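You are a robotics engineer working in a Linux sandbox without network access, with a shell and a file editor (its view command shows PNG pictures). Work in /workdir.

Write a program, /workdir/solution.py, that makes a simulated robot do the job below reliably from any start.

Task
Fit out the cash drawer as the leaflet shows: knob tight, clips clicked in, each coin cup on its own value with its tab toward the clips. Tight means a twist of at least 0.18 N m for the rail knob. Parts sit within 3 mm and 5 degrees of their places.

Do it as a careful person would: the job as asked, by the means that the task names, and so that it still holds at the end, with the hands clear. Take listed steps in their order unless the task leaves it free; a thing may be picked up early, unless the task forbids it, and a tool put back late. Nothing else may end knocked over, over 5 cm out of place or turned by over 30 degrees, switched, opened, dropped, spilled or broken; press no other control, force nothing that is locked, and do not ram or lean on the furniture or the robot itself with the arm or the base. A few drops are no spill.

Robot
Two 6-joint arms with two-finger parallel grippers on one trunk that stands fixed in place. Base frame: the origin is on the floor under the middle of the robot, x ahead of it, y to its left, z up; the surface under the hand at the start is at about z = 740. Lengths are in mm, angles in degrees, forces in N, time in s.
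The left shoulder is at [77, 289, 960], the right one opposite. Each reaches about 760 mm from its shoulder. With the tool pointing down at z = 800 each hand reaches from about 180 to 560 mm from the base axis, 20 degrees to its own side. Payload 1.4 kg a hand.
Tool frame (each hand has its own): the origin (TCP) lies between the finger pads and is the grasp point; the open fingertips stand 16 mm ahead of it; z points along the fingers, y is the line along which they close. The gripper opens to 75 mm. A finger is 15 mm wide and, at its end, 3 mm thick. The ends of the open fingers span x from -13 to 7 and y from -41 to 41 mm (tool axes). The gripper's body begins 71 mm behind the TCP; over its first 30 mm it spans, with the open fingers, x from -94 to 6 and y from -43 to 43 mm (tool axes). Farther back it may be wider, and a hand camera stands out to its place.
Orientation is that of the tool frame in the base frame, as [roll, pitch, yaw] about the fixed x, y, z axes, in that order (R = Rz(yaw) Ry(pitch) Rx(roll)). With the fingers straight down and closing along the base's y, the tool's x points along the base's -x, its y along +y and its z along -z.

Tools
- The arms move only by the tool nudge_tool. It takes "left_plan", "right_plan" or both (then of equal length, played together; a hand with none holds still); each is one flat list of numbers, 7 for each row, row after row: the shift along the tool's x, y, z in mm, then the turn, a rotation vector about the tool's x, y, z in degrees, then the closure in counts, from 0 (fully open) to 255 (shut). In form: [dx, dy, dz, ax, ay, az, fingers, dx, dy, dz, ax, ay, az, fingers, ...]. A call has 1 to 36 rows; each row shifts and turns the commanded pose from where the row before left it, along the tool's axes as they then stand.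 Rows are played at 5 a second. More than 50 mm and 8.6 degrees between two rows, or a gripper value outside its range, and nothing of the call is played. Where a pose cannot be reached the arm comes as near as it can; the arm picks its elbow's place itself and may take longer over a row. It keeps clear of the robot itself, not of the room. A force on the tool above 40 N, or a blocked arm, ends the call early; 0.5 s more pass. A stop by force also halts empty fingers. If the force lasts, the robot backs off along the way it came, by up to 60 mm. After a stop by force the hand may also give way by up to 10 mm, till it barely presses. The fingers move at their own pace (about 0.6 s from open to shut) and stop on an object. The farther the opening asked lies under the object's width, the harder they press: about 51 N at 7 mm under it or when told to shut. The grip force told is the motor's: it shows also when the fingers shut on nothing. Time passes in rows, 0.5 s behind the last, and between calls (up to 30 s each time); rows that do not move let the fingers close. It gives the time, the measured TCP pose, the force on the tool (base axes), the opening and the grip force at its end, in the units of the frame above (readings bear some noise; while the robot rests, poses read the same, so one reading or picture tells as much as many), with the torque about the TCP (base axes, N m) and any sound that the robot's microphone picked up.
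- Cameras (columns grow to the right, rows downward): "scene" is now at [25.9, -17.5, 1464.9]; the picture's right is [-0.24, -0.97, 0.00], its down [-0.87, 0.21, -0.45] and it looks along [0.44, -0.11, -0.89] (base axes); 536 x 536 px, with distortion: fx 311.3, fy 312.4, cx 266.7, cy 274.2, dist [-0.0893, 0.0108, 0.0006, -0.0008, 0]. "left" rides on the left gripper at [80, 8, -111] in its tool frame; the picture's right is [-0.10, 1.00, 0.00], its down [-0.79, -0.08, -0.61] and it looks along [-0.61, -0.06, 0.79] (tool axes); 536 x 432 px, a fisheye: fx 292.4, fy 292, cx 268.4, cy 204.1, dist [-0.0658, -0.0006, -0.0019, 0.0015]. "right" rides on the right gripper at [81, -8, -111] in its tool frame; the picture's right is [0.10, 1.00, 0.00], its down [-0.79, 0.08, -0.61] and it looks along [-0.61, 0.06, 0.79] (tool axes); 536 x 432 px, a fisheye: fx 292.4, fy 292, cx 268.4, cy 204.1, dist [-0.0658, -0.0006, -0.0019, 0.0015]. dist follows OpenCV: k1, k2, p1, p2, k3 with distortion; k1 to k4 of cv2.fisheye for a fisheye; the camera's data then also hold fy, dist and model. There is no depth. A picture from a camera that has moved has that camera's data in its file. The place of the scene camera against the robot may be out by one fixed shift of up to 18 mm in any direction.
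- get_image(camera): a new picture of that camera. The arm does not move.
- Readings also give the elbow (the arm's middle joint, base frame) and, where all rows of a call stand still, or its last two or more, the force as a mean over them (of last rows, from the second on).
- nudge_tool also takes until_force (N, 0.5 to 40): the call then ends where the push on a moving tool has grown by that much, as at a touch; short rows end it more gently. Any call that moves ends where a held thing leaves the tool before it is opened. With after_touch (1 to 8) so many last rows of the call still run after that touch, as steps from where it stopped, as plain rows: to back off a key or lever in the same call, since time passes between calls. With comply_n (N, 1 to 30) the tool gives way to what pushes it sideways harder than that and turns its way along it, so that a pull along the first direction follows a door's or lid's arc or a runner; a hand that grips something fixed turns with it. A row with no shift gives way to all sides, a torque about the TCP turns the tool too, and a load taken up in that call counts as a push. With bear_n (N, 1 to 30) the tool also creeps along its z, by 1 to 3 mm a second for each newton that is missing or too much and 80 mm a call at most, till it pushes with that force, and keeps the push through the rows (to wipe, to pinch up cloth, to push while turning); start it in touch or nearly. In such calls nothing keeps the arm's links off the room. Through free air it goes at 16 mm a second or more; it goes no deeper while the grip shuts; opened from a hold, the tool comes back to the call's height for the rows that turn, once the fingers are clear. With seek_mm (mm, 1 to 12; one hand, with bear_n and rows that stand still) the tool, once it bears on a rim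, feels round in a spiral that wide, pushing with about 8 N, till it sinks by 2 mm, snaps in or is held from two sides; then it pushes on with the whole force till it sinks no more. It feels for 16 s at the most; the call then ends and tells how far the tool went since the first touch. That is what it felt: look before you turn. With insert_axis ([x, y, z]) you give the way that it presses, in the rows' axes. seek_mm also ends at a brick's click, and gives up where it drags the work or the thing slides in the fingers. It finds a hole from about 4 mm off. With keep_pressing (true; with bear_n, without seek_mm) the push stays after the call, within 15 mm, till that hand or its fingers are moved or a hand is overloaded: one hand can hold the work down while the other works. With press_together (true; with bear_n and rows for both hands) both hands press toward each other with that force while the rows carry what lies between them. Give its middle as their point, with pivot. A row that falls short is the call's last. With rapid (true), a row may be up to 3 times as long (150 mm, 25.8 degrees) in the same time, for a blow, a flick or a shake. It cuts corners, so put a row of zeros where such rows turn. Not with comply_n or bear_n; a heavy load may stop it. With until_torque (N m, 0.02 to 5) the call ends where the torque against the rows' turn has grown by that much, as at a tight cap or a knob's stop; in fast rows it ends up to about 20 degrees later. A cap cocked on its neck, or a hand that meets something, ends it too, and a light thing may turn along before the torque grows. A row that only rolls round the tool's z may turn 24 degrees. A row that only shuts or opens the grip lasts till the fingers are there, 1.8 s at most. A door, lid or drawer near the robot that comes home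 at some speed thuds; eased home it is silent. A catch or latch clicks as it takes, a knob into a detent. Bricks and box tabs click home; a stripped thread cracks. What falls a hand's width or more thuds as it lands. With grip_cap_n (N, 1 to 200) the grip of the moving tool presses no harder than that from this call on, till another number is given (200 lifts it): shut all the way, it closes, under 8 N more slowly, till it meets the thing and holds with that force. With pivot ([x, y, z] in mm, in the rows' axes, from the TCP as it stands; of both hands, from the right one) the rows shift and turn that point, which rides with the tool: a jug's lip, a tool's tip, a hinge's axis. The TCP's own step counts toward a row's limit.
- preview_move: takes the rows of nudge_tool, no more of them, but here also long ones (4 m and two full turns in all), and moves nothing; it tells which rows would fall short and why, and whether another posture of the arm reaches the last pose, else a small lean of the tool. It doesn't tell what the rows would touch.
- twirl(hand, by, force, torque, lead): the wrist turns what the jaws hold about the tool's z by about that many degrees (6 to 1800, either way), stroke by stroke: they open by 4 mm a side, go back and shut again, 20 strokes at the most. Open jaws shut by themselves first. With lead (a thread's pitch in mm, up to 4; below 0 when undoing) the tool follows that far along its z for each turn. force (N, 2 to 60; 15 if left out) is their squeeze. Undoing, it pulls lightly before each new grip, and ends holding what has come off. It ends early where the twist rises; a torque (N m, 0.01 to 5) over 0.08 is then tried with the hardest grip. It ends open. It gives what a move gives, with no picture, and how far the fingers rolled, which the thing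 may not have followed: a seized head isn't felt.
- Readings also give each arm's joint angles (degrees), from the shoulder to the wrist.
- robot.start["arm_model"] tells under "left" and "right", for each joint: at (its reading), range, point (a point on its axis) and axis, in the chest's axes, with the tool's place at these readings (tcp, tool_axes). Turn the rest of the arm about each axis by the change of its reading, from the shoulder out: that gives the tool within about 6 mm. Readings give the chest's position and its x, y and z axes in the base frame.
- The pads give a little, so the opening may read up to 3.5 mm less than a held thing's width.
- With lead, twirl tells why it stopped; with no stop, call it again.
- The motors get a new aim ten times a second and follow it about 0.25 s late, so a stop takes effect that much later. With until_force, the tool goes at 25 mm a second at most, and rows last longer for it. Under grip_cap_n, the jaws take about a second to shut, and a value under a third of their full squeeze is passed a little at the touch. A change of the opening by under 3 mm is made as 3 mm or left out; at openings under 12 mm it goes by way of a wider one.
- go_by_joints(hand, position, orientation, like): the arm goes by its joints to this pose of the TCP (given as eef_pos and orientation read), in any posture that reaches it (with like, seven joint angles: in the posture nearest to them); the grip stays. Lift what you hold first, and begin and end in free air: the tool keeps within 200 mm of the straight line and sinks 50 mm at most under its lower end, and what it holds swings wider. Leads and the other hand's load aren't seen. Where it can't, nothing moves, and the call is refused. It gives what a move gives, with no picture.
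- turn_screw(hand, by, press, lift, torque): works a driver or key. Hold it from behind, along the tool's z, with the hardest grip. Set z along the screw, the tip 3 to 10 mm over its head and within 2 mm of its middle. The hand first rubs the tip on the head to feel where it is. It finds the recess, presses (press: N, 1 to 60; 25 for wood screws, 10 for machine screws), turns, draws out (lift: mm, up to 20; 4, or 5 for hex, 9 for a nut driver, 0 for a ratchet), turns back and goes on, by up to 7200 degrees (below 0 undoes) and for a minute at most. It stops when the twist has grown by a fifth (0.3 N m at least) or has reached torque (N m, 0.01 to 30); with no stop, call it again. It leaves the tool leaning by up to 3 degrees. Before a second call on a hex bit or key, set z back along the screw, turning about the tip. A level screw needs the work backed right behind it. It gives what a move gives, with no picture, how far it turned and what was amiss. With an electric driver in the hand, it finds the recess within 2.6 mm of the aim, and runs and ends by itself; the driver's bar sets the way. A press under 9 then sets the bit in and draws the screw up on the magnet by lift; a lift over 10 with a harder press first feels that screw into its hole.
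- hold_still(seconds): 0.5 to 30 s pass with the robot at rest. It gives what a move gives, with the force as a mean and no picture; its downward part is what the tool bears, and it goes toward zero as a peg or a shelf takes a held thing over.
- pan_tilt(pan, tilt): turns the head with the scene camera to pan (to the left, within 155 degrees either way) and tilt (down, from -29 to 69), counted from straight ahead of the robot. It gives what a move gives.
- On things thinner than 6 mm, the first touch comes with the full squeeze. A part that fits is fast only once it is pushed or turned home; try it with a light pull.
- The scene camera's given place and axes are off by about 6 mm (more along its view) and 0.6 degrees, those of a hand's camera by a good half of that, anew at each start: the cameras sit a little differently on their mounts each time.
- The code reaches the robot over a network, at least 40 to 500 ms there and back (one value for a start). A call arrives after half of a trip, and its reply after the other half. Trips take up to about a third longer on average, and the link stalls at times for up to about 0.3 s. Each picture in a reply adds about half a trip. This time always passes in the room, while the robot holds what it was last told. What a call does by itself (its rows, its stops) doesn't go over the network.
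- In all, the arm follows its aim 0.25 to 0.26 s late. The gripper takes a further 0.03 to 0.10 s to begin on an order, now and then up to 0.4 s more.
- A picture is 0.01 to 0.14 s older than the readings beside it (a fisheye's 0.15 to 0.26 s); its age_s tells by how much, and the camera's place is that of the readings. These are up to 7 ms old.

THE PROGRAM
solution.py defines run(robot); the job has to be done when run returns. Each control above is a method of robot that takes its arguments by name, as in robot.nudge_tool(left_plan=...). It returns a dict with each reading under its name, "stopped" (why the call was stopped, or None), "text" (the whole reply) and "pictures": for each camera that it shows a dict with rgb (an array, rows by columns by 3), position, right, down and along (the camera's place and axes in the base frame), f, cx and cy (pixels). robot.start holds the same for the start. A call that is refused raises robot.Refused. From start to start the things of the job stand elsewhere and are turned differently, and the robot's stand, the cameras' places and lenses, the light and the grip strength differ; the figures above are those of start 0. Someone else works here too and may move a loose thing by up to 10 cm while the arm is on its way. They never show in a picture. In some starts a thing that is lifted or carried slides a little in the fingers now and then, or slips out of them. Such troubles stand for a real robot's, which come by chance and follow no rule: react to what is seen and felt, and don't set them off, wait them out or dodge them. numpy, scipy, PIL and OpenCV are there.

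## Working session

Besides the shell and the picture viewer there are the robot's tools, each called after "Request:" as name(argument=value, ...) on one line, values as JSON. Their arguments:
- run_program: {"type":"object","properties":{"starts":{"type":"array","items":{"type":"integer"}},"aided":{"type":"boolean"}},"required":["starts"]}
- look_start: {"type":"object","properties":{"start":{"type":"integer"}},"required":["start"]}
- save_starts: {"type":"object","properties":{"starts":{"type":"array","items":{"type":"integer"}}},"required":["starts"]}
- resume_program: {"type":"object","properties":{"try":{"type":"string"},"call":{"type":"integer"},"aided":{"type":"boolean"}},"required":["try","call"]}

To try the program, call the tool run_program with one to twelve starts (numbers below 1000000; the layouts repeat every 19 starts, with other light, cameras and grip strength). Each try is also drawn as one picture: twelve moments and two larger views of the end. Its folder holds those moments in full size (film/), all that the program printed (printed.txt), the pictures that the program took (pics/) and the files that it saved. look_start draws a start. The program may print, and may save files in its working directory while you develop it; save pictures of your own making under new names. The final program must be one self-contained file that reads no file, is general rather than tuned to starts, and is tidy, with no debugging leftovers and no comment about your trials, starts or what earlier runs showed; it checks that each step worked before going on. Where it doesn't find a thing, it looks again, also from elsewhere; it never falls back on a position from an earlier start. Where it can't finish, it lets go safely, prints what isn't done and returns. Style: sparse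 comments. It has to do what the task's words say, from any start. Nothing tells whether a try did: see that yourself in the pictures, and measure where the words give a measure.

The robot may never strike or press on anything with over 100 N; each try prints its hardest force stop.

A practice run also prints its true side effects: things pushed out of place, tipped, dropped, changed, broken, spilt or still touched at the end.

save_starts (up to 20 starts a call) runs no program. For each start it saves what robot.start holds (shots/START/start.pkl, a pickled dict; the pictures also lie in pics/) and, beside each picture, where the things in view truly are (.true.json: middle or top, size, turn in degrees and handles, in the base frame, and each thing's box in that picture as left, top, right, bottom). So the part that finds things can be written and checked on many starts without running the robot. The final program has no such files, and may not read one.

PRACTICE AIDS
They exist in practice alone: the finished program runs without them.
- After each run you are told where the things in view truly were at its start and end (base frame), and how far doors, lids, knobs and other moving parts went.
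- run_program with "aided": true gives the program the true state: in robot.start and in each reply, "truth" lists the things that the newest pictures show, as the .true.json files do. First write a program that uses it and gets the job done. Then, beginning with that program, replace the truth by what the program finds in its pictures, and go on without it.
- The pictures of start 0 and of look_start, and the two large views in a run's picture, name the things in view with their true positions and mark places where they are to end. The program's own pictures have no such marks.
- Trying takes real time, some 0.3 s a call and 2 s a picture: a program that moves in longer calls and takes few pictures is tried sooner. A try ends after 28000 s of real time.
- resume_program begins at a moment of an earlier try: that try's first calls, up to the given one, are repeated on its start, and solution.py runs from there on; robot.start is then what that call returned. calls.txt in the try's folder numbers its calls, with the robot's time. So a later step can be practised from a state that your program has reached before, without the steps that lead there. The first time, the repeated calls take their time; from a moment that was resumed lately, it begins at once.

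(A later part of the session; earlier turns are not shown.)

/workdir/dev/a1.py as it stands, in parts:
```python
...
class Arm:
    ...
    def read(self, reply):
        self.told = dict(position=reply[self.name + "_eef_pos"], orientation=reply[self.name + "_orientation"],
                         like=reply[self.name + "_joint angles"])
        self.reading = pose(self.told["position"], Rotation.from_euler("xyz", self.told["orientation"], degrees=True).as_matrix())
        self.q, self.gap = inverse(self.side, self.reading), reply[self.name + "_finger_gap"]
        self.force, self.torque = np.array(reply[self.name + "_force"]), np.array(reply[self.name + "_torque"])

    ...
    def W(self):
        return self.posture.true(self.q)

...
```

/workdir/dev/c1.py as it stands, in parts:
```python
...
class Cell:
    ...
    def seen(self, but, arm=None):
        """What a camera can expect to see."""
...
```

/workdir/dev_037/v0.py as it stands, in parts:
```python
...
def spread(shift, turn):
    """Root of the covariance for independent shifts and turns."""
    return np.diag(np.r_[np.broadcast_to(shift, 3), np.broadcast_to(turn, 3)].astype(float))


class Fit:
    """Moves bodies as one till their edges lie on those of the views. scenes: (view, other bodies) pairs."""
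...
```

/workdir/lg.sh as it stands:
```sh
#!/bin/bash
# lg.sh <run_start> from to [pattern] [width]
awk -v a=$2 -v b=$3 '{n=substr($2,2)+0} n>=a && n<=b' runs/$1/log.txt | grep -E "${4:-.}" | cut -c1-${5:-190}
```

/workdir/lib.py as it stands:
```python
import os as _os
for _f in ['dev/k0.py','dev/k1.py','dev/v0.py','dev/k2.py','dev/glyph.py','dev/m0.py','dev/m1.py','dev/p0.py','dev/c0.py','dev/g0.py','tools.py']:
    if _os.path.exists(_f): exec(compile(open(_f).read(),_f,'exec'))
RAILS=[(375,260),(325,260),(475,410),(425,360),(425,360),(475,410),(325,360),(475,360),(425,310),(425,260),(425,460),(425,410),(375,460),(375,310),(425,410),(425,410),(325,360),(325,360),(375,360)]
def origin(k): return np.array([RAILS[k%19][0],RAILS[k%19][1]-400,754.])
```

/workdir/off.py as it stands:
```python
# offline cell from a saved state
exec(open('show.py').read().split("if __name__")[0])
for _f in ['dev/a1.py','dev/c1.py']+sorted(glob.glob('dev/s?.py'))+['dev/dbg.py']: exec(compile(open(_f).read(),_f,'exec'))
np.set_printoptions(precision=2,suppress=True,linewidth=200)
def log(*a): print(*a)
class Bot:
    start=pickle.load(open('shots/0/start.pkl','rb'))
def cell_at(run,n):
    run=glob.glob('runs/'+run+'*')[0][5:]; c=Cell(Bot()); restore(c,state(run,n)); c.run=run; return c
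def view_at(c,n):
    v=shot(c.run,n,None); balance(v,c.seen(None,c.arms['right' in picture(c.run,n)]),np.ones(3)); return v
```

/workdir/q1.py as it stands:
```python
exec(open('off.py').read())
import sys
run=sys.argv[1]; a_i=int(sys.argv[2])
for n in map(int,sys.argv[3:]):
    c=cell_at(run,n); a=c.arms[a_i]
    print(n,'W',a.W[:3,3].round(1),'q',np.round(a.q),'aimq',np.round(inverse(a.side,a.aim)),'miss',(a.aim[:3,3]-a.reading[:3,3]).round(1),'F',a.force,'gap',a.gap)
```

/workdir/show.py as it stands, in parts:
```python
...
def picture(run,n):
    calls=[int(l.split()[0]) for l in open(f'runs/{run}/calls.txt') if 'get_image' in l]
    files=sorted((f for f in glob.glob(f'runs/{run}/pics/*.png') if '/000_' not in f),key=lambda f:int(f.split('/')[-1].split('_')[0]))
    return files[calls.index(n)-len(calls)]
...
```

```bash
cd /workdir && grep -E "PLAN|TROUBLE|=====|STROKE|sits" runs/039_start29/log.txt | cut -c1-175 | head -60
```

```text
77 #32 PLAN divider <left c0.37 tilt15 tip[ 0.8  0.  16.6] y[0. 1. 0.] gap20> -> <left c0.22 tilt15 tip[ 0.8  0.  16.6] y[0. 1. 0.] gap20> goal[ 39.6 -75.    4.3] r[0. 0. 0.]
109 #55 sits divider <1.07 sup0.96 n126 col0.94 bl0.11 sh0.93 [ 40.1 -74.7   4.2] r[ 0.   0.2 -0.1]> <1.06 sup0.96 n125 col0.92 bl0.12 sh0.93 [ 40.9 -74.5   3.8] r[ 0.4 -0.4 -
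109 #55 PLAN divider <left c0.03 tilt8 tip[ 0.4  0.  16.5] y[-0.  1.  0.] gap20> -> <left c0.12 tilt8 tip[ 0.4  0.  16.5] y[0. 1. 0.] gap20> goal[39.6  0.   4.3] r[0. 0. 0.]
142 #78 sits divider <1.02 sup0.92 n136 col0.93 bl0.14 sh0.97 [39.9 -0.3  4. ] r[ 0.1  0.3 -0.1]> <1.02 sup0.92 n136 col0.92 bl0.14 sh0.95 [40.2  0.1  3.5] r[ 0.7  0.1 -0.1]> 
142 #78 PLAN divider <left c0.04 tilt0 tip[-0.  -0.  16.5] y[0. 1. 0.] gap20> -> <left c0.07 tilt0 tip[ 0.   0.  16.5] y[0. 1. 0.] gap20> goal[39.6 75.   4.3] r[0. 0. 0.]
175 #102 sits divider <1.06 sup0.91 n138 col0.96 bl0.11 sh0.98 [40.3 74.7  4.1] r[ 0.1  0.3 -0.2]> <1.04 sup0.91 n136 col0.95 bl0.12 sh0.99 [40.7 74.9  4.2] r[ 0.4 -0.1 -0.1]>
175 #102 ===== fit_dividers
175 #102 PLAN rail <left c0.59 tilt23 tip[0.7 0.  3.4] y[ 0.  1. -0.] gap44> -> <left c1.00 tilt22 tip[ 0.7 -0.   3.4] y[0. 1. 0.] gap44> goal[114.5   0.   43.3] r[  0.   0. -
200 #119 sits rail <0.87 sup0.89 n231 col0.94 bl0.33 sh0.54 [114.8  -1.8  46.7] r[ -1.6  -1.3 -89.9]> <0.89 sup0.91 n232 col0.94 bl0.32 sh0.54 [114.8  -1.2  47.3] r[ -2.   -0.
200 #119 PLAN rail <left c0.91 tilt24 tip[ 0.7 -0.   3.4] y[-0.  1.  0.] gap44> -> <left c1.02 tilt22 tip[ 0.7 -0.   3.4] y[0. 1. 0.] gap44> goal[114.5   0.   43.3] r[  0.   0
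216 #136 sits rail <0.83 sup0.88 n234 col0.94 bl0.37 sh0.54 [115.1  -0.6  47.3] r[ -1.7  -1.4 -89.7]> <0.85 sup0.90 n234 col0.94 bl0.38 sh0.54 [115.1   0.3  48.2] r[ -1.6  -1.
216 #136 PLAN rail <left c0.86 tilt24 tip[0.7 0.  3.4] y[ 0.  1. -0.] gap44> -> <left c1.05 tilt22 tip[ 0.7 -0.   3.4] y[0. 1. 0.] gap44> goal[114.5   0.   43.3] r[  0.   0. -
233 #152 sits rail <0.85 sup0.91 n226 col0.92 bl0.37 sh0.52 [114.2   0.6  43.2] r[  0.  -0. -90.]> <0.85 sup0.91 n226 col0.92 bl0.37 sh0.52 [114.2   0.7  43.2] r[  0.1  -0.1 -
233 #152 ===== fit_rail
233 #152 PLAN knob <left c0.28 tilt23 tip[ 1.6  1.6 14. ] y[-0.7  0.7  0. ] gap42> -> <left c0.21 tilt23 tip[ 1.6  1.6 14. ] y[-0.7  0.7  0. ] gap42> goal[114.5   0.   53.3] r
256 #168 sits knob <1.06 sup0.86 n89 col0.99 bl0.07 sh1.00 [114.3   1.   60.3] r[  0.    0.  -75.2]> <1.06 sup0.87 n89 col0.98 bl0.07 sh1.00 [113.8   1.3  60.8] r[  0.1   0.1 
256 #168 STROKE left 20 [-34.1  59.5  46.3  63.2  30.4  79.6] [-22.9  59.8  45.9  62.9 -28.8 -81. ]
345 #212 TROUBLE the fingers missed it
345 #212 STROKE left 17 [-31.4  56.2  51.4  55.4  20.8  60.3] [-25.6  59.4  45.4  61.  -20.3 -70.2]
372 #229 TROUBLE the fingers missed it
372 #229 STROKE left 17 [-31.7  50.   63.2  47.1  19.1  51.9] [-26.   57.4  49.2  62.5 -21.3 -78.9]
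377 #233 TROUBLE it is not on the stud
380 #235 PLAN knob <left c0.21 tilt23 tip[ 2.  -1.1 14. ] y[ 0.5  0.9 -0. ] gap42> -> <left c0.21 tilt22 tip[ 2.  -1.1 14. ] y[0.5 0.9 0. ] gap42> goal[114.5   0.   53.3] r[0.
397 #250 sits knob <1.02 sup0.82 n82 col0.99 bl0.07 sh1.00 [112.8   0.2  60.1] r[ 0.4 -0.1 -0.2]> <1.04 sup0.84 n77 col0.98 bl0.07 sh1.00 [112.5   0.8  60.7] r[ 1.4 -0.5 -0.4]
397 #250 STROKE left 20 [-38.9  59.3  50.7  59.9  45.6  84. ] [-17.9  60.4  49.   61.  -43.9 -86.2]
472 #289 ===== fit_knob
472 #289 PLAN clip <left c0.56 tilt17 tip[0.9 0.  5.6] y[-0.  1.  0.] gap33> -> <left c0.22 tilt15 tip[0.9 0.  5.6] y[0. 1. 0.] gap33> goal[114.5 112.5  53.3] r[0. 0. 0.]
538 #339 sits clip <0.99 sup0.80 n219 col0.88 bl0.07 sh0.77 [114.2 110.6  55.2] r[-0.1 -0.6 -1.2]> <1.05 sup0.84 n222 col0.95 bl0.06 sh0.73 [112.3 111.1  57.8] r[ 0.2 -1.3 -0.
538 #339 PLAN clip None
550 #341 PLAN clip <left c3.60 tilt43 tip[-79.2  -0.5 -40. ] y[ 0. -0.  1.] gap19> -> <right c0.88 tilt30 tip[3.  0.  3.8] y[0. 1. 0.] gap33> PASS goal[ 114.5 -112.5   53.3] r
567 #349 TROUBLE clip the fingers missed it
573 #351 PLAN clip <left c1.92 tilt17 tip[0.2 0.4 4.7] y[ 0. -0.  1.] gap41> -> <left c0.37 tilt30 tip[0.3 0.4 4.7] y[-0. -0.  1.] gap41> STOP[-15.5 395.5  10. ] r[-89.7 -15.8
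581 #353 PLAN clip <left c3.52 tilt16 tip[ 0.3 -0.9  5.7] y[-0.1  0.3  1. ] gap45> -> <left c0.92 tilt36 tip[ 0.3 -0.9  5.7] y[-0.1  0.3  1. ] gap45> ROUGH STOP[ 27.4 401.8  1
592 #355 PLAN clip <left c1.96 tilt17 tip[0.3 0.4 4.7] y[-0.  0.  1.] gap41> -> <left c0.37 tilt30 tip[0.3 0.4 4.7] y[-0. -0.  1.] gap41> STOP[-15.5 395.5  10. ] r[-89.7 -15.8
609 #369 PLAN clip <left c1.39 tilt7 tip[-77.9   5.9 -39.3] y[-0.9 -0.   0.5] gap26> -> <right c0.88 tilt30 tip[3.  0.  3.8] y[0. 1. 0.] gap33> PASS goal[ 114.5 -112.5   53.3]
661 #399 sits clip <1.01 sup0.83 n219 col0.91 bl0.11 sh0.65 [ 114.1 -113.5   53.9] r[ 0.5 -0.6 -0.8]> <1.01 sup0.84 n217 col0.89 bl0.11 sh0.65 [ 113.6 -113.4   54.4] r[ 0.9 -1
661 #399 PLAN clip <left c1.05 tilt2 tip[-78.3   6.  -40. ] y[ 0.5  0.  -0.9] gap26> -> <right c1.44 tilt38 tip[3.7 0.  4.2] y[0. 1. 0.] gap26> PASS goal[114.5 -37.5  53.3] r[
709 #429 sits clip <0.98 sup0.85 n221 col0.84 bl0.12 sh0.59 [114.1 -38.1  54.4] r[ 0.4 -0.6 -0.6]> <0.97 sup0.86 n219 col0.80 bl0.11 sh0.61 [113.  -38.1  55.1] r[ 0.7 -1.6 -0.
709 #429 PLAN clip <left c1.18 tilt8 tip[-78.5   5.9 -40.8] y[ 1.   0.  -0.3] gap26> -> <right c1.94 tilt53 tip[4.8 0.  5.3] y[0. 1. 0.] gap33> PASS goal[114.5  37.5  53.3] r[
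733 #439 TROUBLE clip the other hand can't make it out
733 #439 PLAN clip <left c0.00 tilt8 tip[-78.6   5.3 -41. ] y[ 1.  -0.  -0.3] gap27> -> <right c1.94 tilt53 tip[4.8 0.  5.3] y[0. 1. 0.] gap33> PASS goal[114.5  37.5  53.3] r[
776 #468 sits clip <0.84 sup0.75 n181 col0.74 bl0.12 sh0.46 [112.6  37.2  50.7] r[ 0.4  0.8 -0.5]> <0.83 sup0.76 n184 col0.71 bl0.13 sh0.46 [111.2  37.3  50.8] r[ 0.9 -0.3 -0.
776 #468 ===== fit_clips
776 #468 PLAN blue cup <right c0.21 tilt0 tip[21.4 -0.  35. ] y[-1.  0.  0.] gap20> -> <right c0.54 tilt0 tip[21.4 -0.  35. ] y[-1.  0.  0.] gap20> goal[ -52.3 -112.5    4.3] 
800 #489 sits blue cup <0.90 sup0.77 n232 col0.91 bl0.15 sh0.87 [ -51.7 -112.8    4.1] r[0.5 0.1 0.2]> <0.90 sup0.77 n232 col0.91 bl0.15 sh0.88 [ -51.7 -112.6    4. ] r[0.8 0.
800 #489 PLAN red cup <right c0.54 tilt8 tip[21.4  0.5 39. ] y[-1. -0. -0.] gap20> -> <right c0.19 tilt7 tip[21.4  0.5 39. ] y[-1.  0.  0.] gap20> goal[-52.3 -37.5   4.3] r[0.
828 #510 sits red cup <0.96 sup0.79 n266 col1.00 bl0.14 sh0.94 [-51.3 -37.8   4.9] r[ 0.7 -0.1 -0.1]> <0.97 sup0.80 n269 col1.00 bl0.14 sh0.94 [-51.1 -37.9   5.2] r[ 0.7 -0.3 
828 #510 PLAN grey cup <right c1.02 tilt8 tip[-21.6 -15.2  16.1] y[-1. -0. -0.] gap13> -> <right c0.25 tilt7 tip[-21.6 -15.2  16.1] y[-1.  0.  0.] gap18> goal[-52.3  37.5   4.
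858 #531 sits grey cup <0.90 sup0.78 n305 col0.91 bl0.16 sh0.83 [-51.5  37.1   5. ] r[ 0.5  0.2 -0. ]> <0.90 sup0.78 n305 col0.91 bl0.16 sh0.83 [-51.5  37.1   5.1] r[ 0.6  0.2
858 #531 PLAN white cup <right c1.70 tilt48 tip[23.5 -0.  39.9] y[-0.  1. -0.] gap48> -> <right c1.22 tilt45 tip[23.5  0.  39.9] y[0. 1. 0.] gap48> goal[-52.3 112.5   4.3] r[0
890 #554 sits white cup <0.62 sup0.67 n400 col0.76 bl0.33 sh1.00 [-54.6 111.7   5. ] r[ 0.3 -0.2  0.2]> <0.61 sup0.67 n392 col0.75 bl0.34 sh1.00 [-55.  111.7   5.2] r[ 0.5 -0.
890 #554 PLAN purple cup <right c0.24 tilt0 tip[21.4 -0.  35. ] y[-1.  0. -0.] gap20> -> <right c0.16 tilt0 tip[21.4 -0.  35. ] y[-1.  0.  0.] gap20> goal[-103.4 -112.5    4.3
914 #575 sits purple cup <0.86 sup0.66 n236 col0.96 bl0.13 sh0.87 [-103.3 -113.2    3.9] r[ 0.3 -0.4  0.3]> <0.86 sup0.67 n236 col0.95 bl0.13 sh0.87 [-103.4 -113.1    3.7] r[ 
914 #575 PLAN yellow cup <right c0.18 tilt0 tip[21.4 -0.  35. ] y[-1. -0.  0.] gap20> -> <right c0.14 tilt0 tip[21.4 -0.  35. ] y[-1.  0.  0.] gap20> goal[-103.4  -37.5    4.3
946 #599 sits yellow cup <0.85 sup0.72 n265 col0.90 bl0.16 sh0.97 [-102.4  -37.4    5.4] r[ 0.2 -0.2 -0.5]> <0.84 sup0.71 n276 col0.90 bl0.16 sh0.96 [-102.1  -37.8    6.2] r[-
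946 #599 PLAN green cup <right c1.25 tilt31 tip[22.9  0.  39.4] y[ 0.  1. -0.] gap48> -> <right c0.53 tilt30 tip[22.9  0.  39.4] y[0. 1. 0.] gap48> goal[-103.4   37.5    4.3] 
968 #619 sits green cup <0.70 sup0.48 n233 col0.96 bl0.17 sh0.59 [-103.6   38.6    4.9] r[ 0.2 -1.4 -0. ]> <0.72 sup0.50 n233 col0.96 bl0.17 sh0.59 [-104.1   38.6    5.4] r[ 0
968 #619 PLAN orange cup <right c3.46 tilt30 tip[22.9  0.  39.4] y[ 0.  1. -0.] gap48> -> <right c2.35 tilt30 tip[22.9  0.  39.4] y[0. 1. 0.] gap48> goal[-103.4  112.5    4.3]
997 #640 sits orange cup <0.79 sup0.68 n235 col0.85 bl0.17 sh0.61 [-102.3  113.4    3.8] r[ 0.2 -1.1 -0.5]> <0.79 sup0.68 n235 col0.86 bl0.17 sh0.61 [-102.1  113.5    3.7] r[ 
1000 #642 sits divider <1.00 sup0.93 n70 col0.84 bl0.11 sh0.82 [ 40.3 -74.4   4.5] r[0.4 0.2 0.2]> <1.01 sup0.94 n69 col0.84 bl0.11 sh0.83 [ 40.4 -74.4   4.7] r[0.6 0.5 0.2]> 
```

```bash
cd /workdir && ./lg.sh 039_start29 168 256 "." 175 | grep -v "look left" | head -90
```

```text
256 #168 sits knob <1.06 sup0.86 n89 col0.99 bl0.07 sh1.00 [114.3   1.   60.3] r[  0.    0.  -75.2]> <1.06 sup0.87 n89 col0.98 bl0.07 sh1.00 [113.8   1.3  60.8] r[  0.1   0.1 
256 #168 STROKE left 20 [-34.1  59.5  46.3  63.2  30.4  79.6] [-22.9  59.8  45.9  62.9 -28.8 -81. ]
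260 #170 knob <1.02 sup0.81 n92 col1.00 bl0.08 sh1.00 [115.6  -2.1  59.3] r[ 0.3  0.2 -0. ]>
261 #171 approach 15 [ 2.1 -0.9  0.  -0.1 -0.6  0.1] [ 9.4 -6.9 -0.7]
262 #172 approach 0 [ 0.3 -1.1  1.8 -0.4 -0.4 -0. ] [10.9 -8.3  0.7]
262 #173 approach 0 [ 0.3 -0.3 -0.3 -0.1  0.1  0.1] [-3.8  4.2 -1.8]
268 #175 stroke 19 most 0.00 0.11 24.0 [-4.5  3.8 -8.6  2.   1.3 -0.2]
278 #179 stroke 19 most 0.00 0.13 24.7 [-5.9  3.3 -7.6  1.6  1.7 -1. ]
287 #183 stroke 19 most 0.00 0.12 24.0 [-7.   2.8 -8.3  1.2  1.8 -1.2]
291 #186 knob <0.98 sup0.80 n107 col0.98 bl0.11 sh1.00 [114.4  -0.9  58.5] r[0.2 0.  0. ]>
297 #188 stroke 19 most 0.00 0.14 23.1 [-5.7  3.5 -9.   1.6  1.5 -1.6]
306 #192 stroke 19 most 0.00 0.12 23.8 [ -7.6   3.4 -10.7   1.9   2.   -0.8]
316 #196 stroke 19 most 0.00 0.17 24.5 [-10.1   3.5 -12.4   1.7   2.5  -0.5]
320 #199 knob <0.95 sup0.77 n108 col0.99 bl0.12 sh1.00 [114.6  -0.9  58. ] r[ 0.2 -0.1  0. ]>
326 #201 stroke 19 most 0.00 0.11 24.8 [-9.   2.9 -8.9  1.3  2.2 -0.6]
336 #205 stroke 19 most 0.00 0.16 24.5 [ -8.1   3.3 -11.    1.8   2.1  -1.1]
340 #207 anchor [-15.7  -2.  -12.1  -1.1   4.7  -0. ]
345 #212 TROUBLE the fingers missed it
345 #212 STROKE left 17 [-31.4  56.2  51.4  55.4  20.8  60.3] [-25.6  59.4  45.4  61.  -20.3 -70.2]
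346 #214 knob <0.78 sup0.53 n82 col0.94 bl0.09 sh1.00 [114.8   0.3  54.1] r[-0.2  0.2 -0. ]>
348 #215 approach 15 [ 0.5 -0.9  0.3 -0.3 -0.1 -0.2] [ 7.5 -4.5  0.7]
349 #216 approach 0 [ 0.1  0.3 -1.7 -0.3  0.1 -0.1] [-4.   3.9  2.1]
350 #217 approach 0 [ 0.8 -0.5  3.3  0.  -0.3  0.1] [ 7.9 -5.2 -0.3]
350 #218 approach 0 [-1.6  0.9 -1.   0.3  0.3  0.1] [-1.3  1.9 -2.3]
356 #220 stroke 16 most 0.00 0.16 23.0 [-11.1  -7.7   0.3  -2.1   2.5  -1.5]
365 #224 stroke 16 most 0.00 0.14 23.1 [-10.4  -8.1   0.8  -1.8   2.2  -1.1]
372 #229 TROUBLE the fingers missed it
372 #229 STROKE left 17 [-31.7  50.   63.2  47.1  19.1  51.9] [-26.   57.4  49.2  62.5 -21.3 -78.9]
373 #231 knob <0.06 sup0.19 n77 col0.24 bl0.15 sh1.00 [114.3   0.1  51.8] r[-0.  0. -0.]>
377 #233 TROUBLE it is not on the stud
380 #235 track knob <0.87 sup0.67 n51 col0.98 bl0.15 sh1.00 [115.    0.6  53.4] r[ 0.  -0.   0.2]>
380 #235 detect knob <0.87 sup0.67 n51 col0.98 bl0.15 sh1.00 [115.    0.6  53.4] r[ 0.  -0.   0.2]> <0.84 sup0.76 n52 col0.99 bl0.15 sh1.00 [114.8   0.7  57.1] r[ 0.3 -0.8  0.
380 #235 PLAN knob <left c0.21 tilt23 tip[ 2.  -1.1 14. ] y[ 0.5  0.9 -0. ] gap42> -> <left c0.21 tilt22 tip[ 2.  -1.1 14. ] y[0.5 0.9 0. ] gap42> goal[114.5   0.   53.3] r[0.
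385 #237 track knob <0.98 sup0.88 n85 col0.99 bl0.06 sh1.00 [114.1  -0.2  56. ] r[-0.   0.3 -0.5]>
385 #237 take 2.7606196570707002 0.3173744074452667 2
386 #238 approach 13 [ 0.8  0.4 -0.4  0.1  0.2  0.1] [ 0.4 -0.1  3.5]
387 #239 approach 0 [-0.1  0.6 -0.7  0.1  0.2  0.1] [-0.1  0.3  2.2]
388 #240 closed 24.1 26.0
389 #242 held <0.87 sup0.63 n79 col0.97 bl0.10 sh1.00 [111.2   2.5  72.7] r[1.  0.7 0.3]> change [-0.2  0.2 -0.4] [ 0.1 -0.1  0. ]
389 #242 SLID <0.93 sup0.72 n79 col0.98 bl0.10 sh1.00 [112.    2.2  72.5] r[-0.2 -2.5  0.3]> change [ 0.7 -0.2 -0.7] [-1.2 -3.6  0.1]
391 #243 go 21.0 [0. 0. 0. 0.] is [-2.5  3.  14.4] F [-11.4   5.6 -10.2] M [ 1.8 -2.9 -0.1] gap 23.6
391 #244 held <0.87 sup0.65 n79 col0.97 bl0.11 sh1.00 [113.4   1.9  67.6] r[ 0.9  0.  -0.1]> change [ 0.  0. -0.] [-0.1 -0.1 -0. ]
392 #245 go 14.0 [0. 0. 0. 0.] is [-1.7  2.4 13.1] F [-7.9  4.1 -9.6] M [ 3.1 -2.7  0.2] gap 23.5
394 #246 go 4.7 [0. 0. 0. 0.] is [0.4 1.6 8.8] F [ 8.7 -6.6  1.1] M [6.9 0.8 0.2] gap 23.5
394 #247 go 3.7 [0. 0. 0. 0.] is [0.3 1.8 7.8] F [ 3.1 -3.6  1.8] M [6.6 0.8 0.4] gap 23.5
397 #250 sits knob <1.02 sup0.82 n82 col0.99 bl0.07 sh1.00 [112.8   0.2  60.1] r[ 0.4 -0.1 -0.2]> <1.04 sup0.84 n77 col0.98 bl0.07 sh1.00 [112.5   0.8  60.7] r[ 1.4 -0.5 -0.4]
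397 #250 STROKE left 20 [-38.9  59.3  50.7  59.9  45.6  84. ] [-17.9  60.4  49.   61.  -43.9 -86.2]
401 #252 knob <0.74 sup0.58 n83 col0.81 bl0.12 sh1.00 [115.9  -1.5  52.8] r[ 0.5 -0.3  0. ]>
403 #253 approach 15 [ 3.   0.6  3.2 -0.4 -0.9  0.1] [ 7.1 -7.4 -0.6]
403 #254 approach 0 [-0.   0.6 -0.1  0.3  0.1  0. ] [ 8.1 -7.6 -0.9]
409 #256 stroke 19 most 0.00 0.15 23.8 [-7.3  7.4 -7.8  2.3  1.7 -0.8]
```

```bash
cd /workdir && ./lg.sh 039_start29 168 256 "look" 175; python q1.py 039_start29 0 173 174 175 176 177 178 179 181 205 206 207 208 209 210 211 212 219 220 221 222 224 226 227 228 229 230 231; sed -n 173,180p runs/039_start29/calls.txt | cut -c1-200
```

```text
256 #168 look left [108.2   5.1 126. ] fix [ 0.6  0.8  0.6  0.  -0.   0.1] sup 0.71 238 True
260 #170 look left [110.4  -3.4 124. ] fix [ 2.3 -2.9  1.1 -0.1 -0.1 -0. ] sup 0.58 162 True
291 #186 look left [111.6  -3.5  87.7] fix [-0.8 -2.3 -0.5  0.3  0.  -0.1] sup 0.72 223 True
320 #199 look left [111.1  -4.5  85.1] fix [ 1.3 -1.5  1.3  0.  -0.1  0. ] sup 0.71 237 True
346 #214 look left [111.2  -2.6 122.6] fix [ 0.1  0.1  0.2  0.1  0.1 -0.1] sup 0.22 186 False
346 #214 look left [111.2  -2.6 122.6] fix [-13.    1.5  -0.7  -0.1   0.1  -0.5] sup 0.65 179 True
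373 #231 look left [111.2  -2.5 123.5] fix [-0.3  1.5 -0.5  0.1 -0.   0.1] sup 0.32 188 True
380 #235 look left [110.7  48.5 139. ] fix [ 0.4 -2.   0.   0.   0.   0.4] sup 0.22 729 False
380 #235 look left [110.7  48.5 139. ] fix [12.2 -1.7  0.1 -0.2  0.3  0.4] sup 0.81 692 True
385 #237 look left [110.7   2.1 124.8] fix [ 0.1 -0.6 -0.3  0.2  0.  -0. ] sup 0.66 221 True
389 #242 look left [109.1   3.4 102.1] fix [ 1.   1.7  0.3 -0.1  0.   0.2] sup 0.18 261 False
389 #242 look left [109.1   3.4 102.1] fix [ 1.6 -6.3  0.3  0.  -0.  -0.5] sup 0.28 238 False
391 #244 look left [112.    2.5  97.4] fix [ 3.7 -3.2  3.2 -0.3  0.1 -1. ] sup 0.33 271 False
391 #244 look left [112.    2.5  97.4] fix [ 3.6 -4.3  2.5 -0.3  0.  -1.2] sup 0.34 263 False
397 #250 look left [114.9  -1.3 129.9] fix [ 2.7  0.3  1.1  0.2  0.1 -0. ] sup 0.50 184 True
401 #252 look left [109.1  -5.9 121.4] fix [-1.1  3.6  3.9  0.6  0.1  0.1] sup 0.55 154 True
173 W [110.9  -3.4  87.7] q [-34.  60.  44.  65.  31.  79.] aimq [-34.  60.  44.  64.  31.  80.] miss [ 2.  -1.7  0.9] F [-3.8  4.2 -1.8] gap 38.9
174 W [111.3  -3.7  90.3] q [-34.  60.  43.  65.  30.  79.] aimq [-34.  60.  44.  64.  31.  80.] miss [ 1.5 -1.4 -1.8] F [-5.9  3.5  0.1] gap 24.1
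175 W [120.3   1.1  95.5] q [-23.  59.  44.  63. -30. -81.] aimq [-23.  61.  43.  65. -29. -81.] miss [ -5.    3.8 -10. ] F [-6.4  3.5  7.3] gap 24.0
176 W [115.6   4.4  88.1] q [-23.  60.  43.  65. -29. -81.] aimq [-23.  61.  43.  65. -29. -81.] miss [-0.4  0.6 -1.7] F [-9.4  3.4 -1.9] gap 40.0
177 W [110.6  -4.2  87.7] q [-34.  60.  44.  65.  30.  80.] aimq [-34.  60.  44.  65.  30.  80.] miss [ 0.2  0.7 -1.3] F [-9.   7.2  0. ] gap 40.0
178 W [111.3  -3.4  86.9] q [-34.  60.  44.  65.  30.  79.] aimq [-34.  60.  44.  65.  30.  80.] miss [-0.6 -0.1 -0.5] F [ 6.1 -3.6  1.6] gap 24.8
179 W [121.6   1.5  94.1] q [-23.  59.  45.  62. -30. -80.] aimq [-23.  61.  43.  65. -29. -81.] miss [-6.3  3.4 -9.3] F [-6.   2.6  6.3] gap 24.7
181 W [109.9  -3.1  86.1] q [-34.  60.  44.  65.  30.  80.] aimq [-34.  60.  44.  65.  30.  80.] miss [ 0.8 -0.4  0. ] F [-9.4  7.4 -0.3] gap 39.8
205 W [123.9   1.5  96.2] q [-23.  59.  43.  63. -30. -80.] aimq [-23.  61.  43.  65. -29. -81.] miss [ -8.6   3.4 -12.9] F [-6.4  2.7 11. ] gap 24.5
206 W [115.9   4.9  84.9] q [-23.  61.  42.  65. -29. -81.] aimq [-23.  61.  43.  65. -29. -81.] miss [-0.6  0.  -0. ] F [-8.8  3.1 -1.7] gap 39.4
207 W [126.9  -1.7  96.9] q [-34.  60.  43.  63.  34.  79.] aimq [-34.  60.  43.  63.  34.  79.] miss [0. 0. 0.] F [-5.7  5.6  7.9] gap 39.3
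208 W [126.7  -0.6  97.4] q [-34.  60.  43.  63.  34.  79.] aimq [-34.  60.  43.  63.  34.  79.] miss [ 0.1 -1.1 -0.4] F [-2.9  2.  -0.2] gap 39.4
209 W [123.3  -2.4  94.4] q [-34.  60.  44.  63.  33.  79.] aimq [-34.  61.  43.  65.  31.  80.] miss [-12.3  -1.2 -11.5] F [-5.3  6.6  7. ] gap 39.3
210 W [115.2   4.5  94.1] q [-34.  60.  43.  66.  33.  79.] aimq [-34.  61.  43.  65.  31.  80.] miss [-4.3 -8.2 -9.8] F [-6.   5.   6.9] gap 0.0
211 W [125.2  -4.8  94.8] q [-34.  60.  42.  63.  33.  80.] aimq [-34.  61.  43.  65.  31.  80.] miss [-14.3   1.3 -12.1] F [-6.4  5.6  5.7] gap 41.5
212 W [125.7  -4.5 129.8] q [-34.  63.  30.  73.  33.  80.] aimq [-34.  63.  28.  74.  33.  80.] miss [-0.7 -0.1 -0.5] F [-8.   6.1 -1.4] gap 41.7
219 W [115.   -5.5  82.7] q [-32.  52.  59.  50.  20.  60.] aimq [-32.  52.  59.  52.  21.  60.] miss [-3.   2.8  0.7] F [-4.1  2.2  0.5] gap 23.0
220 W [126.   11.5  82.1] q [-26.  55.  54.  55. -17. -69.] aimq [-26.  55.  55.  57. -20. -70.] miss [-11.7  -7.4  -1.2] F [-6.4  8.  -0.2] gap 23.0
221 W [118.9   5.8  80.8] q [-26.  54.  55.  55. -20. -70.] aimq [-26.  55.  55.  57. -20. -70.] miss [-4.5 -1.7  0.7] F [-3.2  1.8 -1. ] gap 40.1
222 W [110.8  -1.8  81.7] q [-32.  52.  60.  51.  21.  60.] aimq [-32.  52.  59.  52.  21.  60.] miss [0.  0.  0.2] F [ 3.9 -1.7  0.2] gap 40.0
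224 W [125.3  11.9  81.2] q [-26.  55.  54.  55. -18. -70.] aimq [-26.  55.  55.  57. -20. -70.] miss [-11.1  -7.9  -0.5] F [-7.4  6.2  0.6] gap 23.1
226 W [110.5  -2.8  82. ] q [-32.  52.  60.  51.  21.  60.] aimq [-32.  52.  59.  52.  21.  60.] miss [ 0.4  1.  -0.5] F [ 1.8 -0.8  0.7] gap 40.1
227 W [110.6  -7.3  82.3] q [-32.  52.  60.  51.  20.  60.] aimq [-32.  52.  59.  52.  21.  60.] miss [ 0.4  5.6 -1.1] F [-0.7 -2.3  1.6] gap 17.5
228 W [110.3  -3.6  82.5] q [-32.  52.  60.  51.  20.  60.] aimq [-32.  52.  59.  52.  21.  60.] miss [ 0.6  1.8 -1. ] F [ 1.6 -1.1  1.2] gap 42.5
229 W [109.8  -4.7 117.5] q [-32.  51.  53.  58.  20.  60.] aimq [-32.  51.  53.  59.  20.  60.] miss [ 0.2  1.4 -0.6] F [-8.7  6.3 -2.5] gap 42.5
230 W [110.8  -2.2 123.2] q [-32.  49.  55.  56.  19.  52.] aimq [-32.  49.  55.  56.  19.  52.] miss [-0.1  0.9 -0.6] F [-7.3  4.7 -1.2] gap 39.4
231 W [111.3  -3.6 123.8] q [-32.  49.  55.  56.  19.  52.] aimq [-32.  49.  55.  56.  19.  52.] miss [-0.3  0.8 -0.9] F [-7.3  4.7 -1.2] gap 39.4
173 262.5 s nudge_tool
174 263.5 s nudge_tool
175 268.1 s nudge_tool
176 269.1 s nudge_tool
177 272.1 s nudge_tool
178 273.1 s nudge_tool
179 277.5 s nudge_tool
180 278.5 s nudge_tool
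```

```bash
cd /workdir && for d in runs/039_start*; do echo -n "${d#runs/039_} "; grep -E "STROKE" $d/log.txt | head -1 | cut -d' ' -f4- | tr -s ' ' | tr '\n' ' '; grep " stroke " $d/log.txt | sed -n '2p' | cut -d' ' -f4-; done
```

```text
start22 right 17 [23.6 59.6 47.2 58.9 29. 68.5] [ 34.3 56.5 53.4 52.9 -26.7 -64.4] 16 most 0.00 0.06 24.6 [-0.5  0.9 -1.2  0.3  0.4 -0.9]
start25 right 20 [37.3 49.2 65.3 64.6 5.3 74.3] [ 32.4 49.1 65.6 64. -8.3 -72.7] 19 most 0.00 0.11 25.0 [ 0.3 -0.9  0.9 -0.2 -0.2 -0.3]
start26 right 12 [18.6 62.5 48.7 41.2 34.8 44.6] [ 32.5 59. 55.8 34.4 -31.6 -37.7] 11 most 0.00 0.07 23.6 [ 0.2 -0.3 -0.6  0.   0.  -0.5]
start27 right 17 [21.6 56.9 51.1 60.2 20.1 67.5] [ 27.3 57.1 50.8 60.9 -21. -62.8] 16 most 0.00 0.05 23.0 [-0.6 -1.1  2.3 -0.1 -0.  -0.5]
start28 right 20 [12.6 60.8 46.1 71.9 29.3 82.8] [ 23.9 58.9 49.7 68.2 -29.6 -78. ] 19 most 0.00 0.06 24.8 [ 0.6  0.2  0.8 -0.5 -0.5  0. ]
start29 left 20 [-34.1 59.5 46.3 63.2 30.4 79.6] [-22.9 59.8 45.9 62.9 -28.8 -81. ] 19 most 0.00 0.13 24.7 [-5.9  3.3 -7.6  1.6  1.7 -1. ]
start30 left 17 [-38.9 62.3 44.3 56.6 34.9 68.9] [-24.3 62.1 44.8 56.5 -35. -65. ] 16 most 0.00 0.09 23.5 [-0.6  1.  -0.1  0.   0.1 -0.4]
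start31 left 20 [-26.9 57. 50.9 70. 6.4 76.7] [-31.1 56.2 52.3 68.5 -7.8 -70.8] 19 most 0.00 0.13 23.0 [ 0.6 -0.3  1.4  0.6 -0.2 -0.7]
start32 right 20 [27.5 52.2 59.8 67.8 9.7 86.1] [ 23.1 54. 56.7 66.4 -4.3 -61.3] 19 most 0.00 0.09 23.9 [ 2.4 -0.4  0.2  0.1 -0.8 -0.7]
start35 right 20 [36.9 46.6 69.8 62. 8.4 81.7] [ 32.1 47.2 68.8 60.1 -5.4 -65.3] 19 most 0.00 0.08 24.2 [ 1.5  0.   0.6  0.  -0.3 -0.6]
start36 right 20 [36.2 52.2 60.1 68.3 6.7 69.3] [ 31.4 50.8 62.7 68.4 -7.4 -77.6] 19 most 0.00 0.1 24.8 [-0.1 -0.7  1.8 -0.2 -0.1 -0.6]
start37 right 20 [30.4 56.4 51.7 66.7 16. 72.6] [ 31.3 57.1 50.3 69.1 -13. -79.3] 19 most 0.00 0.1 24.8 [-1.2 -0.5 -0.6  0.1  0.1 -0.5]
```

```bash
cd /workdir && cat dev/k2.py; python show.py 039_start29 199 214 231 242 m=0 s=1.0 c=4
```

```text
class Posture:
    """Kalman filter for where a hand truly is in the station's frame, given its joint readings.

    State: joint offsets (6), sag of the pitch joints (3), shift and turn of the arm's foot (6),
    of the tool (6), and a rest that holds only near the present pose (6)."""

    SPREAD = np.repeat((0.9, 3.0, 0.3, 11.0, 0.8, 1.2, 0.3, 0.7, 0.15), 3)

    def __init__(self, side, station):
        self.side, self.frame, self.foot = side, inv(station), np.array([60.0, 300.0 * side, 960.0])
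        self.state, self.cov, self.last = np.zeros(27), np.diag(self.SPREAD ** 2), None
        self.state[6:9], self.state[13] = (0.3, 0.5, 1.0), -1.0
        self.settle()

    def settle(self):
        self.base, self.tool = self.frame @ twist(self.state[9:15], self.foot), twist(self.state[15:21], np.zeros(3))
        self.from_base, self.from_tool = inv(self.base), inv(self.tool)
        self.rest_turn = rot(self.state[24:27])

    def bend(self, q, T):
        a, b, c = np.radians((q[..., 0], q[..., 1], q[..., 1] + q[..., 2] - 90))
        weight = T[..., :2, 3] - 110 * T[..., :2, 2] - self.foot[:2]
        lever = weight[..., 0] * np.cos(a) + weight[..., 1] * np.sin(a) - 20
        forearm = lever - UPPER * np.sin(b)
        hand = forearm - FORE * np.cos(c) - FORE_RISE * np.sin(c)
        bend = self.state[:6] + 0 * q
        bend[..., 1:4] += self.state[6:9] * np.stack([lever, forearm, hand], -1) / 300
        return bend

    def true(self, q):
        T = self.base @ forward(self.side, q + self.bend(q, forward(self.side, q))) @ self.tool
        return pose(T[:3, 3] + self.state[21:24], self.rest_turn @ T[:3, :3])

    def joints(self, W):
        """Joint readings at which the hand is truly at W, one pose or an array of them."""
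        W = shifted(W, -self.state[21:24])
        W[..., :3, :3] = self.rest_turn.T @ W[..., :3, :3]
        T = self.from_base @ W @ self.from_tool
        q = inverse(self.side, T)
        return q - self.bend(q, T)

    def foresee(self, q):
        """The hand's pose at q, its change with the state, and the root of its covariance."""
        if self.last is not None:
            keep = math.exp(-np.abs(q - self.last).sum() / 60)
            self.state[21:] *= keep
            self.cov[21:] *= keep
            self.cov[:, 21:] *= keep
            self.cov[21:, 21:] += np.diag(self.SPREAD[21:] ** 2 * (1.05 - keep ** 2))
        self.last, state, H = q, self.state, []
        for step in np.vstack([np.eye(27) * 0.01, np.zeros(27)]):
            self.state = state + step
            self.settle()
            H.append(self.true(q))
        W = H.pop()
        self.H = np.array([np.r_[T[:3, 3] - W[:3, 3], rotvec(T[:3, :3] @ W[:3, :3].T)] for T in H]).T / 0.01
        self.root = np.linalg.cholesky(self.H @ self.cov @ self.H.T)
        return W

    def learn(self, z, information):
        """z: the hand's error in units of the root; information: its inverse covariance, the prior's included."""
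        gain = self.cov @ self.H.T @ np.linalg.inv(self.root).T
        self.state = self.state + gain @ z
        self.cov = self.cov - gain @ (np.eye(6) - np.linalg.inv(information)) @ gain.T
        self.settle()

    def doubt(self, shift, turn):
        """Allows for a station that may have slid."""
        self.cov[9:15, 9:15] += np.diag((shift, shift, 0.2, 0.02, 0.02, turn)) ** 2
```

View /workdir/v/a.png

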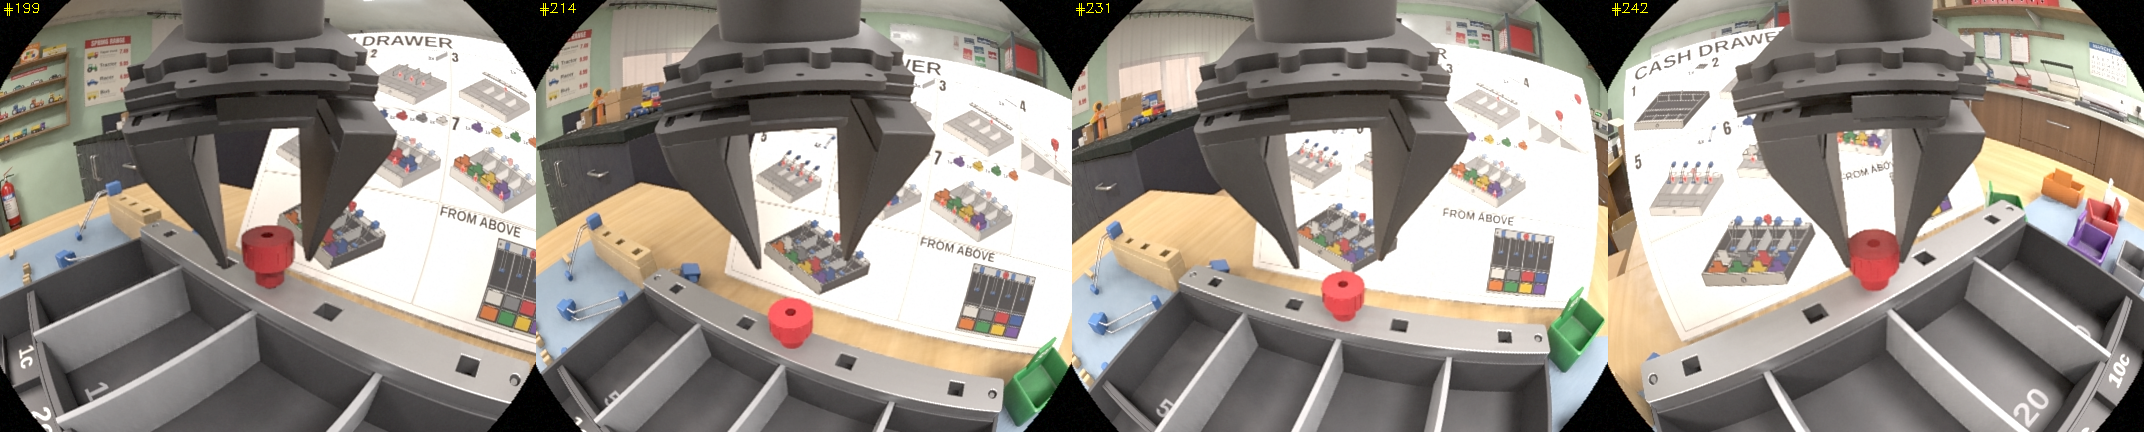

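```bash
cd /workdir && cat > t30.py <<'E'
exec(open('off.py').read())
import sys
run=sys.argv[1]
for n in map(int,sys.argv[2:]):
    c=cell_at(run,n); a=c.arms['right' in picture(c.run,n)]
    v=view_at(c,n); W=a.W
    out=[]
    for name,marks in (('board',c.fixed[:1]),('drawer',c.fixed[1:2]),('leaflet',c.fixed[2:3])):
        others=[b for b in c.seen(None,a) if b[0] is not marks[0][0]]
        root=spread((8,8,3),(0.5,0.5,0.7))
        f=Fit([(v,others)],marks,W[:3,3],root,starts=8)
        out.append('%s %s sup%.2f n%d'%(name,(root@f.z).round(1),f.support,f.seen))
    print(n,a.q.round(0),' | '.join(out))
E
python t30.py 039_start29 170 199 214 231 235 237 250 252 491 643; grep -n "def shot" -A14 show.py
```

```text
170 [-34.  61.  34.  74.  30.  79.] board [-0.1 -1.8  0.4  0.4  0.1 -0.2] sup0.71 n114 | drawer [ 0.5 -3.8  1.   0.3  0.2 -0.2] sup0.74 n205 | leaflet [ 1.2  0.3  1.3  0.2  0.3 -0. ] sup0.91 n64
199 [-34.  61.  43.  65.  30.  80.] board [-0.1  0.6  1.3 -0.1 -0.1 -0.1] sup0.72 n91 | drawer [ 0.3 -1.4  0.5  0.2 -0.   0. ] sup0.74 n217 | leaflet [2.4 4.3 1.4 0.1 0.1 0.1] sup0.84 n54
214 [-31.  57.  42.  65.  21.  61.] board [-1.7 -4.5 -2.4  0.7  0.8 -0.1] sup0.63 n77 | drawer [ 2.9  4.  -4.  -0.2  0.8 -0.2] sup0.86 n151 | leaflet [-9.4 -0.4  0.4  0.   0.  -0.2] sup0.89 n40
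231 [-32.  49.  55.  56.  19.  52.] board [ 8.3 -1.9  2.7 -0.1  0.1  0.2] sup0.67 n72 | drawer [12.6  0.4 -0.3  0.1  0.1  0.6] sup0.50 n201 | leaflet [ 8.5  4.4  1.5 -0.5 -0.4  0.1] sup0.83 n82
235 [-14.  42.  68.  60. -13. 105.] board [-0.3  0.  -0.3 -0.1 -0.   0.2] sup0.83 n49 | drawer [ 0.6  0.2  0.2 -0.2  0.1 -0. ] sup0.79 n691 | leaflet [-1.7  0.4 -0.1  0.   0.1  0.2] sup0.98 n45
237 [-28.  46.  62.  44.  -0.  -2.] board [-0.9  1.  -0.4  0.1  0.1 -0. ] sup0.75 n10 | drawer [-0.  -0.4  0.2  0.2  0.   0.1] sup0.64 n218 | leaflet [-3.   1.6  3.6 -0.2  0.2 -0.4] sup0.89 n98
250 [-28.  50.  52.  51.  -1.  -3.] board [-0.3  0.8 -0.3  0.1  0.   0. ] sup0.83 n10 | drawer [-0.5 -1.   2.7  1.1  0.2  0.3] sup0.66 n223 | leaflet [-4.1  2.9  3.3 -0.4  0.3 -0.2] sup0.93 n88
252 [-39.  59.  42.  69.  45.  84.] board [-3.  -4.6 -3.  -0.4  0.1 -0. ] sup0.71 n67 | drawer [ 1.2 -1.9  3.7 -0.6  0.4  1.3] sup0.51 n157 | leaflet [ 1.3  0.5 -0.8  0.3  0.4 -0.2] sup0.98 n37
491 [ -0.  35.  88.  58.  -5. -65.] board [-0.4  0.7  0.1 -0.2 -0.1  0.1] sup0.89 n55 | drawer [0. 0. 0. 0. 0. 0.] sup0.00 n0 | leaflet [-0.  -0.2  0.  -0.3  0.   0.3] sup0.94 n19
10:def shot(run,n,marks=True,s=2,crop=None,gamma=.7):
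11-    f=picture(run,n); v=load(f); v.name='#%d....'%n; st=state(run,n); bodies=[]
12-    if 'scene' in f: v.T=st['scene_pose']@v.T; others=[]
13-    else:
14-        a,p,h=st['arms'][0 if 'left' in f else 1]; P=Posture(a['side'],HERE); vars(P).update(p); W=P.true(a['q']); v.T=W@a['mount']; others=[(make_hand(round(a['gap'])),W)]; v.W=W
15-    v.bodies=[(BOARD,HERE),(DRAWER,HERE)]+[(pt.model,t[0]) for pt,t in zip(PARTS,st['things']) if t[0] is not None]; v.others=others; v.st=st
16-    if crop and v.fisheye: crop=(536-crop[2],432-crop[3],536-crop[0],432-crop[1])
17-    return v if marks is None else draw(v,v.bodies if marks else [],others,s,gamma,crop)
18-if __name__=='__main__':
19-    run=glob.glob('runs/'+sys.argv[1]+'*')[0][5:]; opts=dict(a.split('=') for a in sys.argv[2:] if '=' in a); ns=[int(a) for a in sys.argv[2:] if '=' not in a]
20-    crop=eval(opts.get('crop','None')); ims=[shot(run,n,int(m),float(opts.get('s',1.2)),crop,float(opts.get('g',.7))) for m in opts.get('m','1') for n in ns]
21-    cv2.imwrite('v/a.png',tile(ims,int(opts.get('c',2))))Traceback (most recent call last):
  File "/workdir/t30.py", line 5, in <module>
    c=cell_at(run,n); a=c.arms['right' in picture(c.run,n)]
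                                          ~~~~~~~^^^^^^^^^
  File "<string>", line 9, in picture
ValueError: 643 is not in list
```

```bash
cd /workdir && python show.py 039_start29 214 231 m=1 s=1.8 c=2; sed -n 205,216p runs/039_start29/calls.txt; cat runs/039_start29/pics/*214*.json | head -40
```

```text
205 335.5 s nudge_tool
206 336.5 s nudge_tool
207 339.6 s nudge_tool
208 340.4 s go_by_joints
209 341.4 s nudge_tool
210 342.4 s nudge_tool
211 343.6 s nudge_tool
212 345.2 s nudge_tool
213 346.5 s nudge_tool
214 346.8 s get_image
215 348.1 s nudge_tool
216 348.9 s nudge_toolcat: 'runs/039_start29/pics/*214*.json': No such file or directory
```

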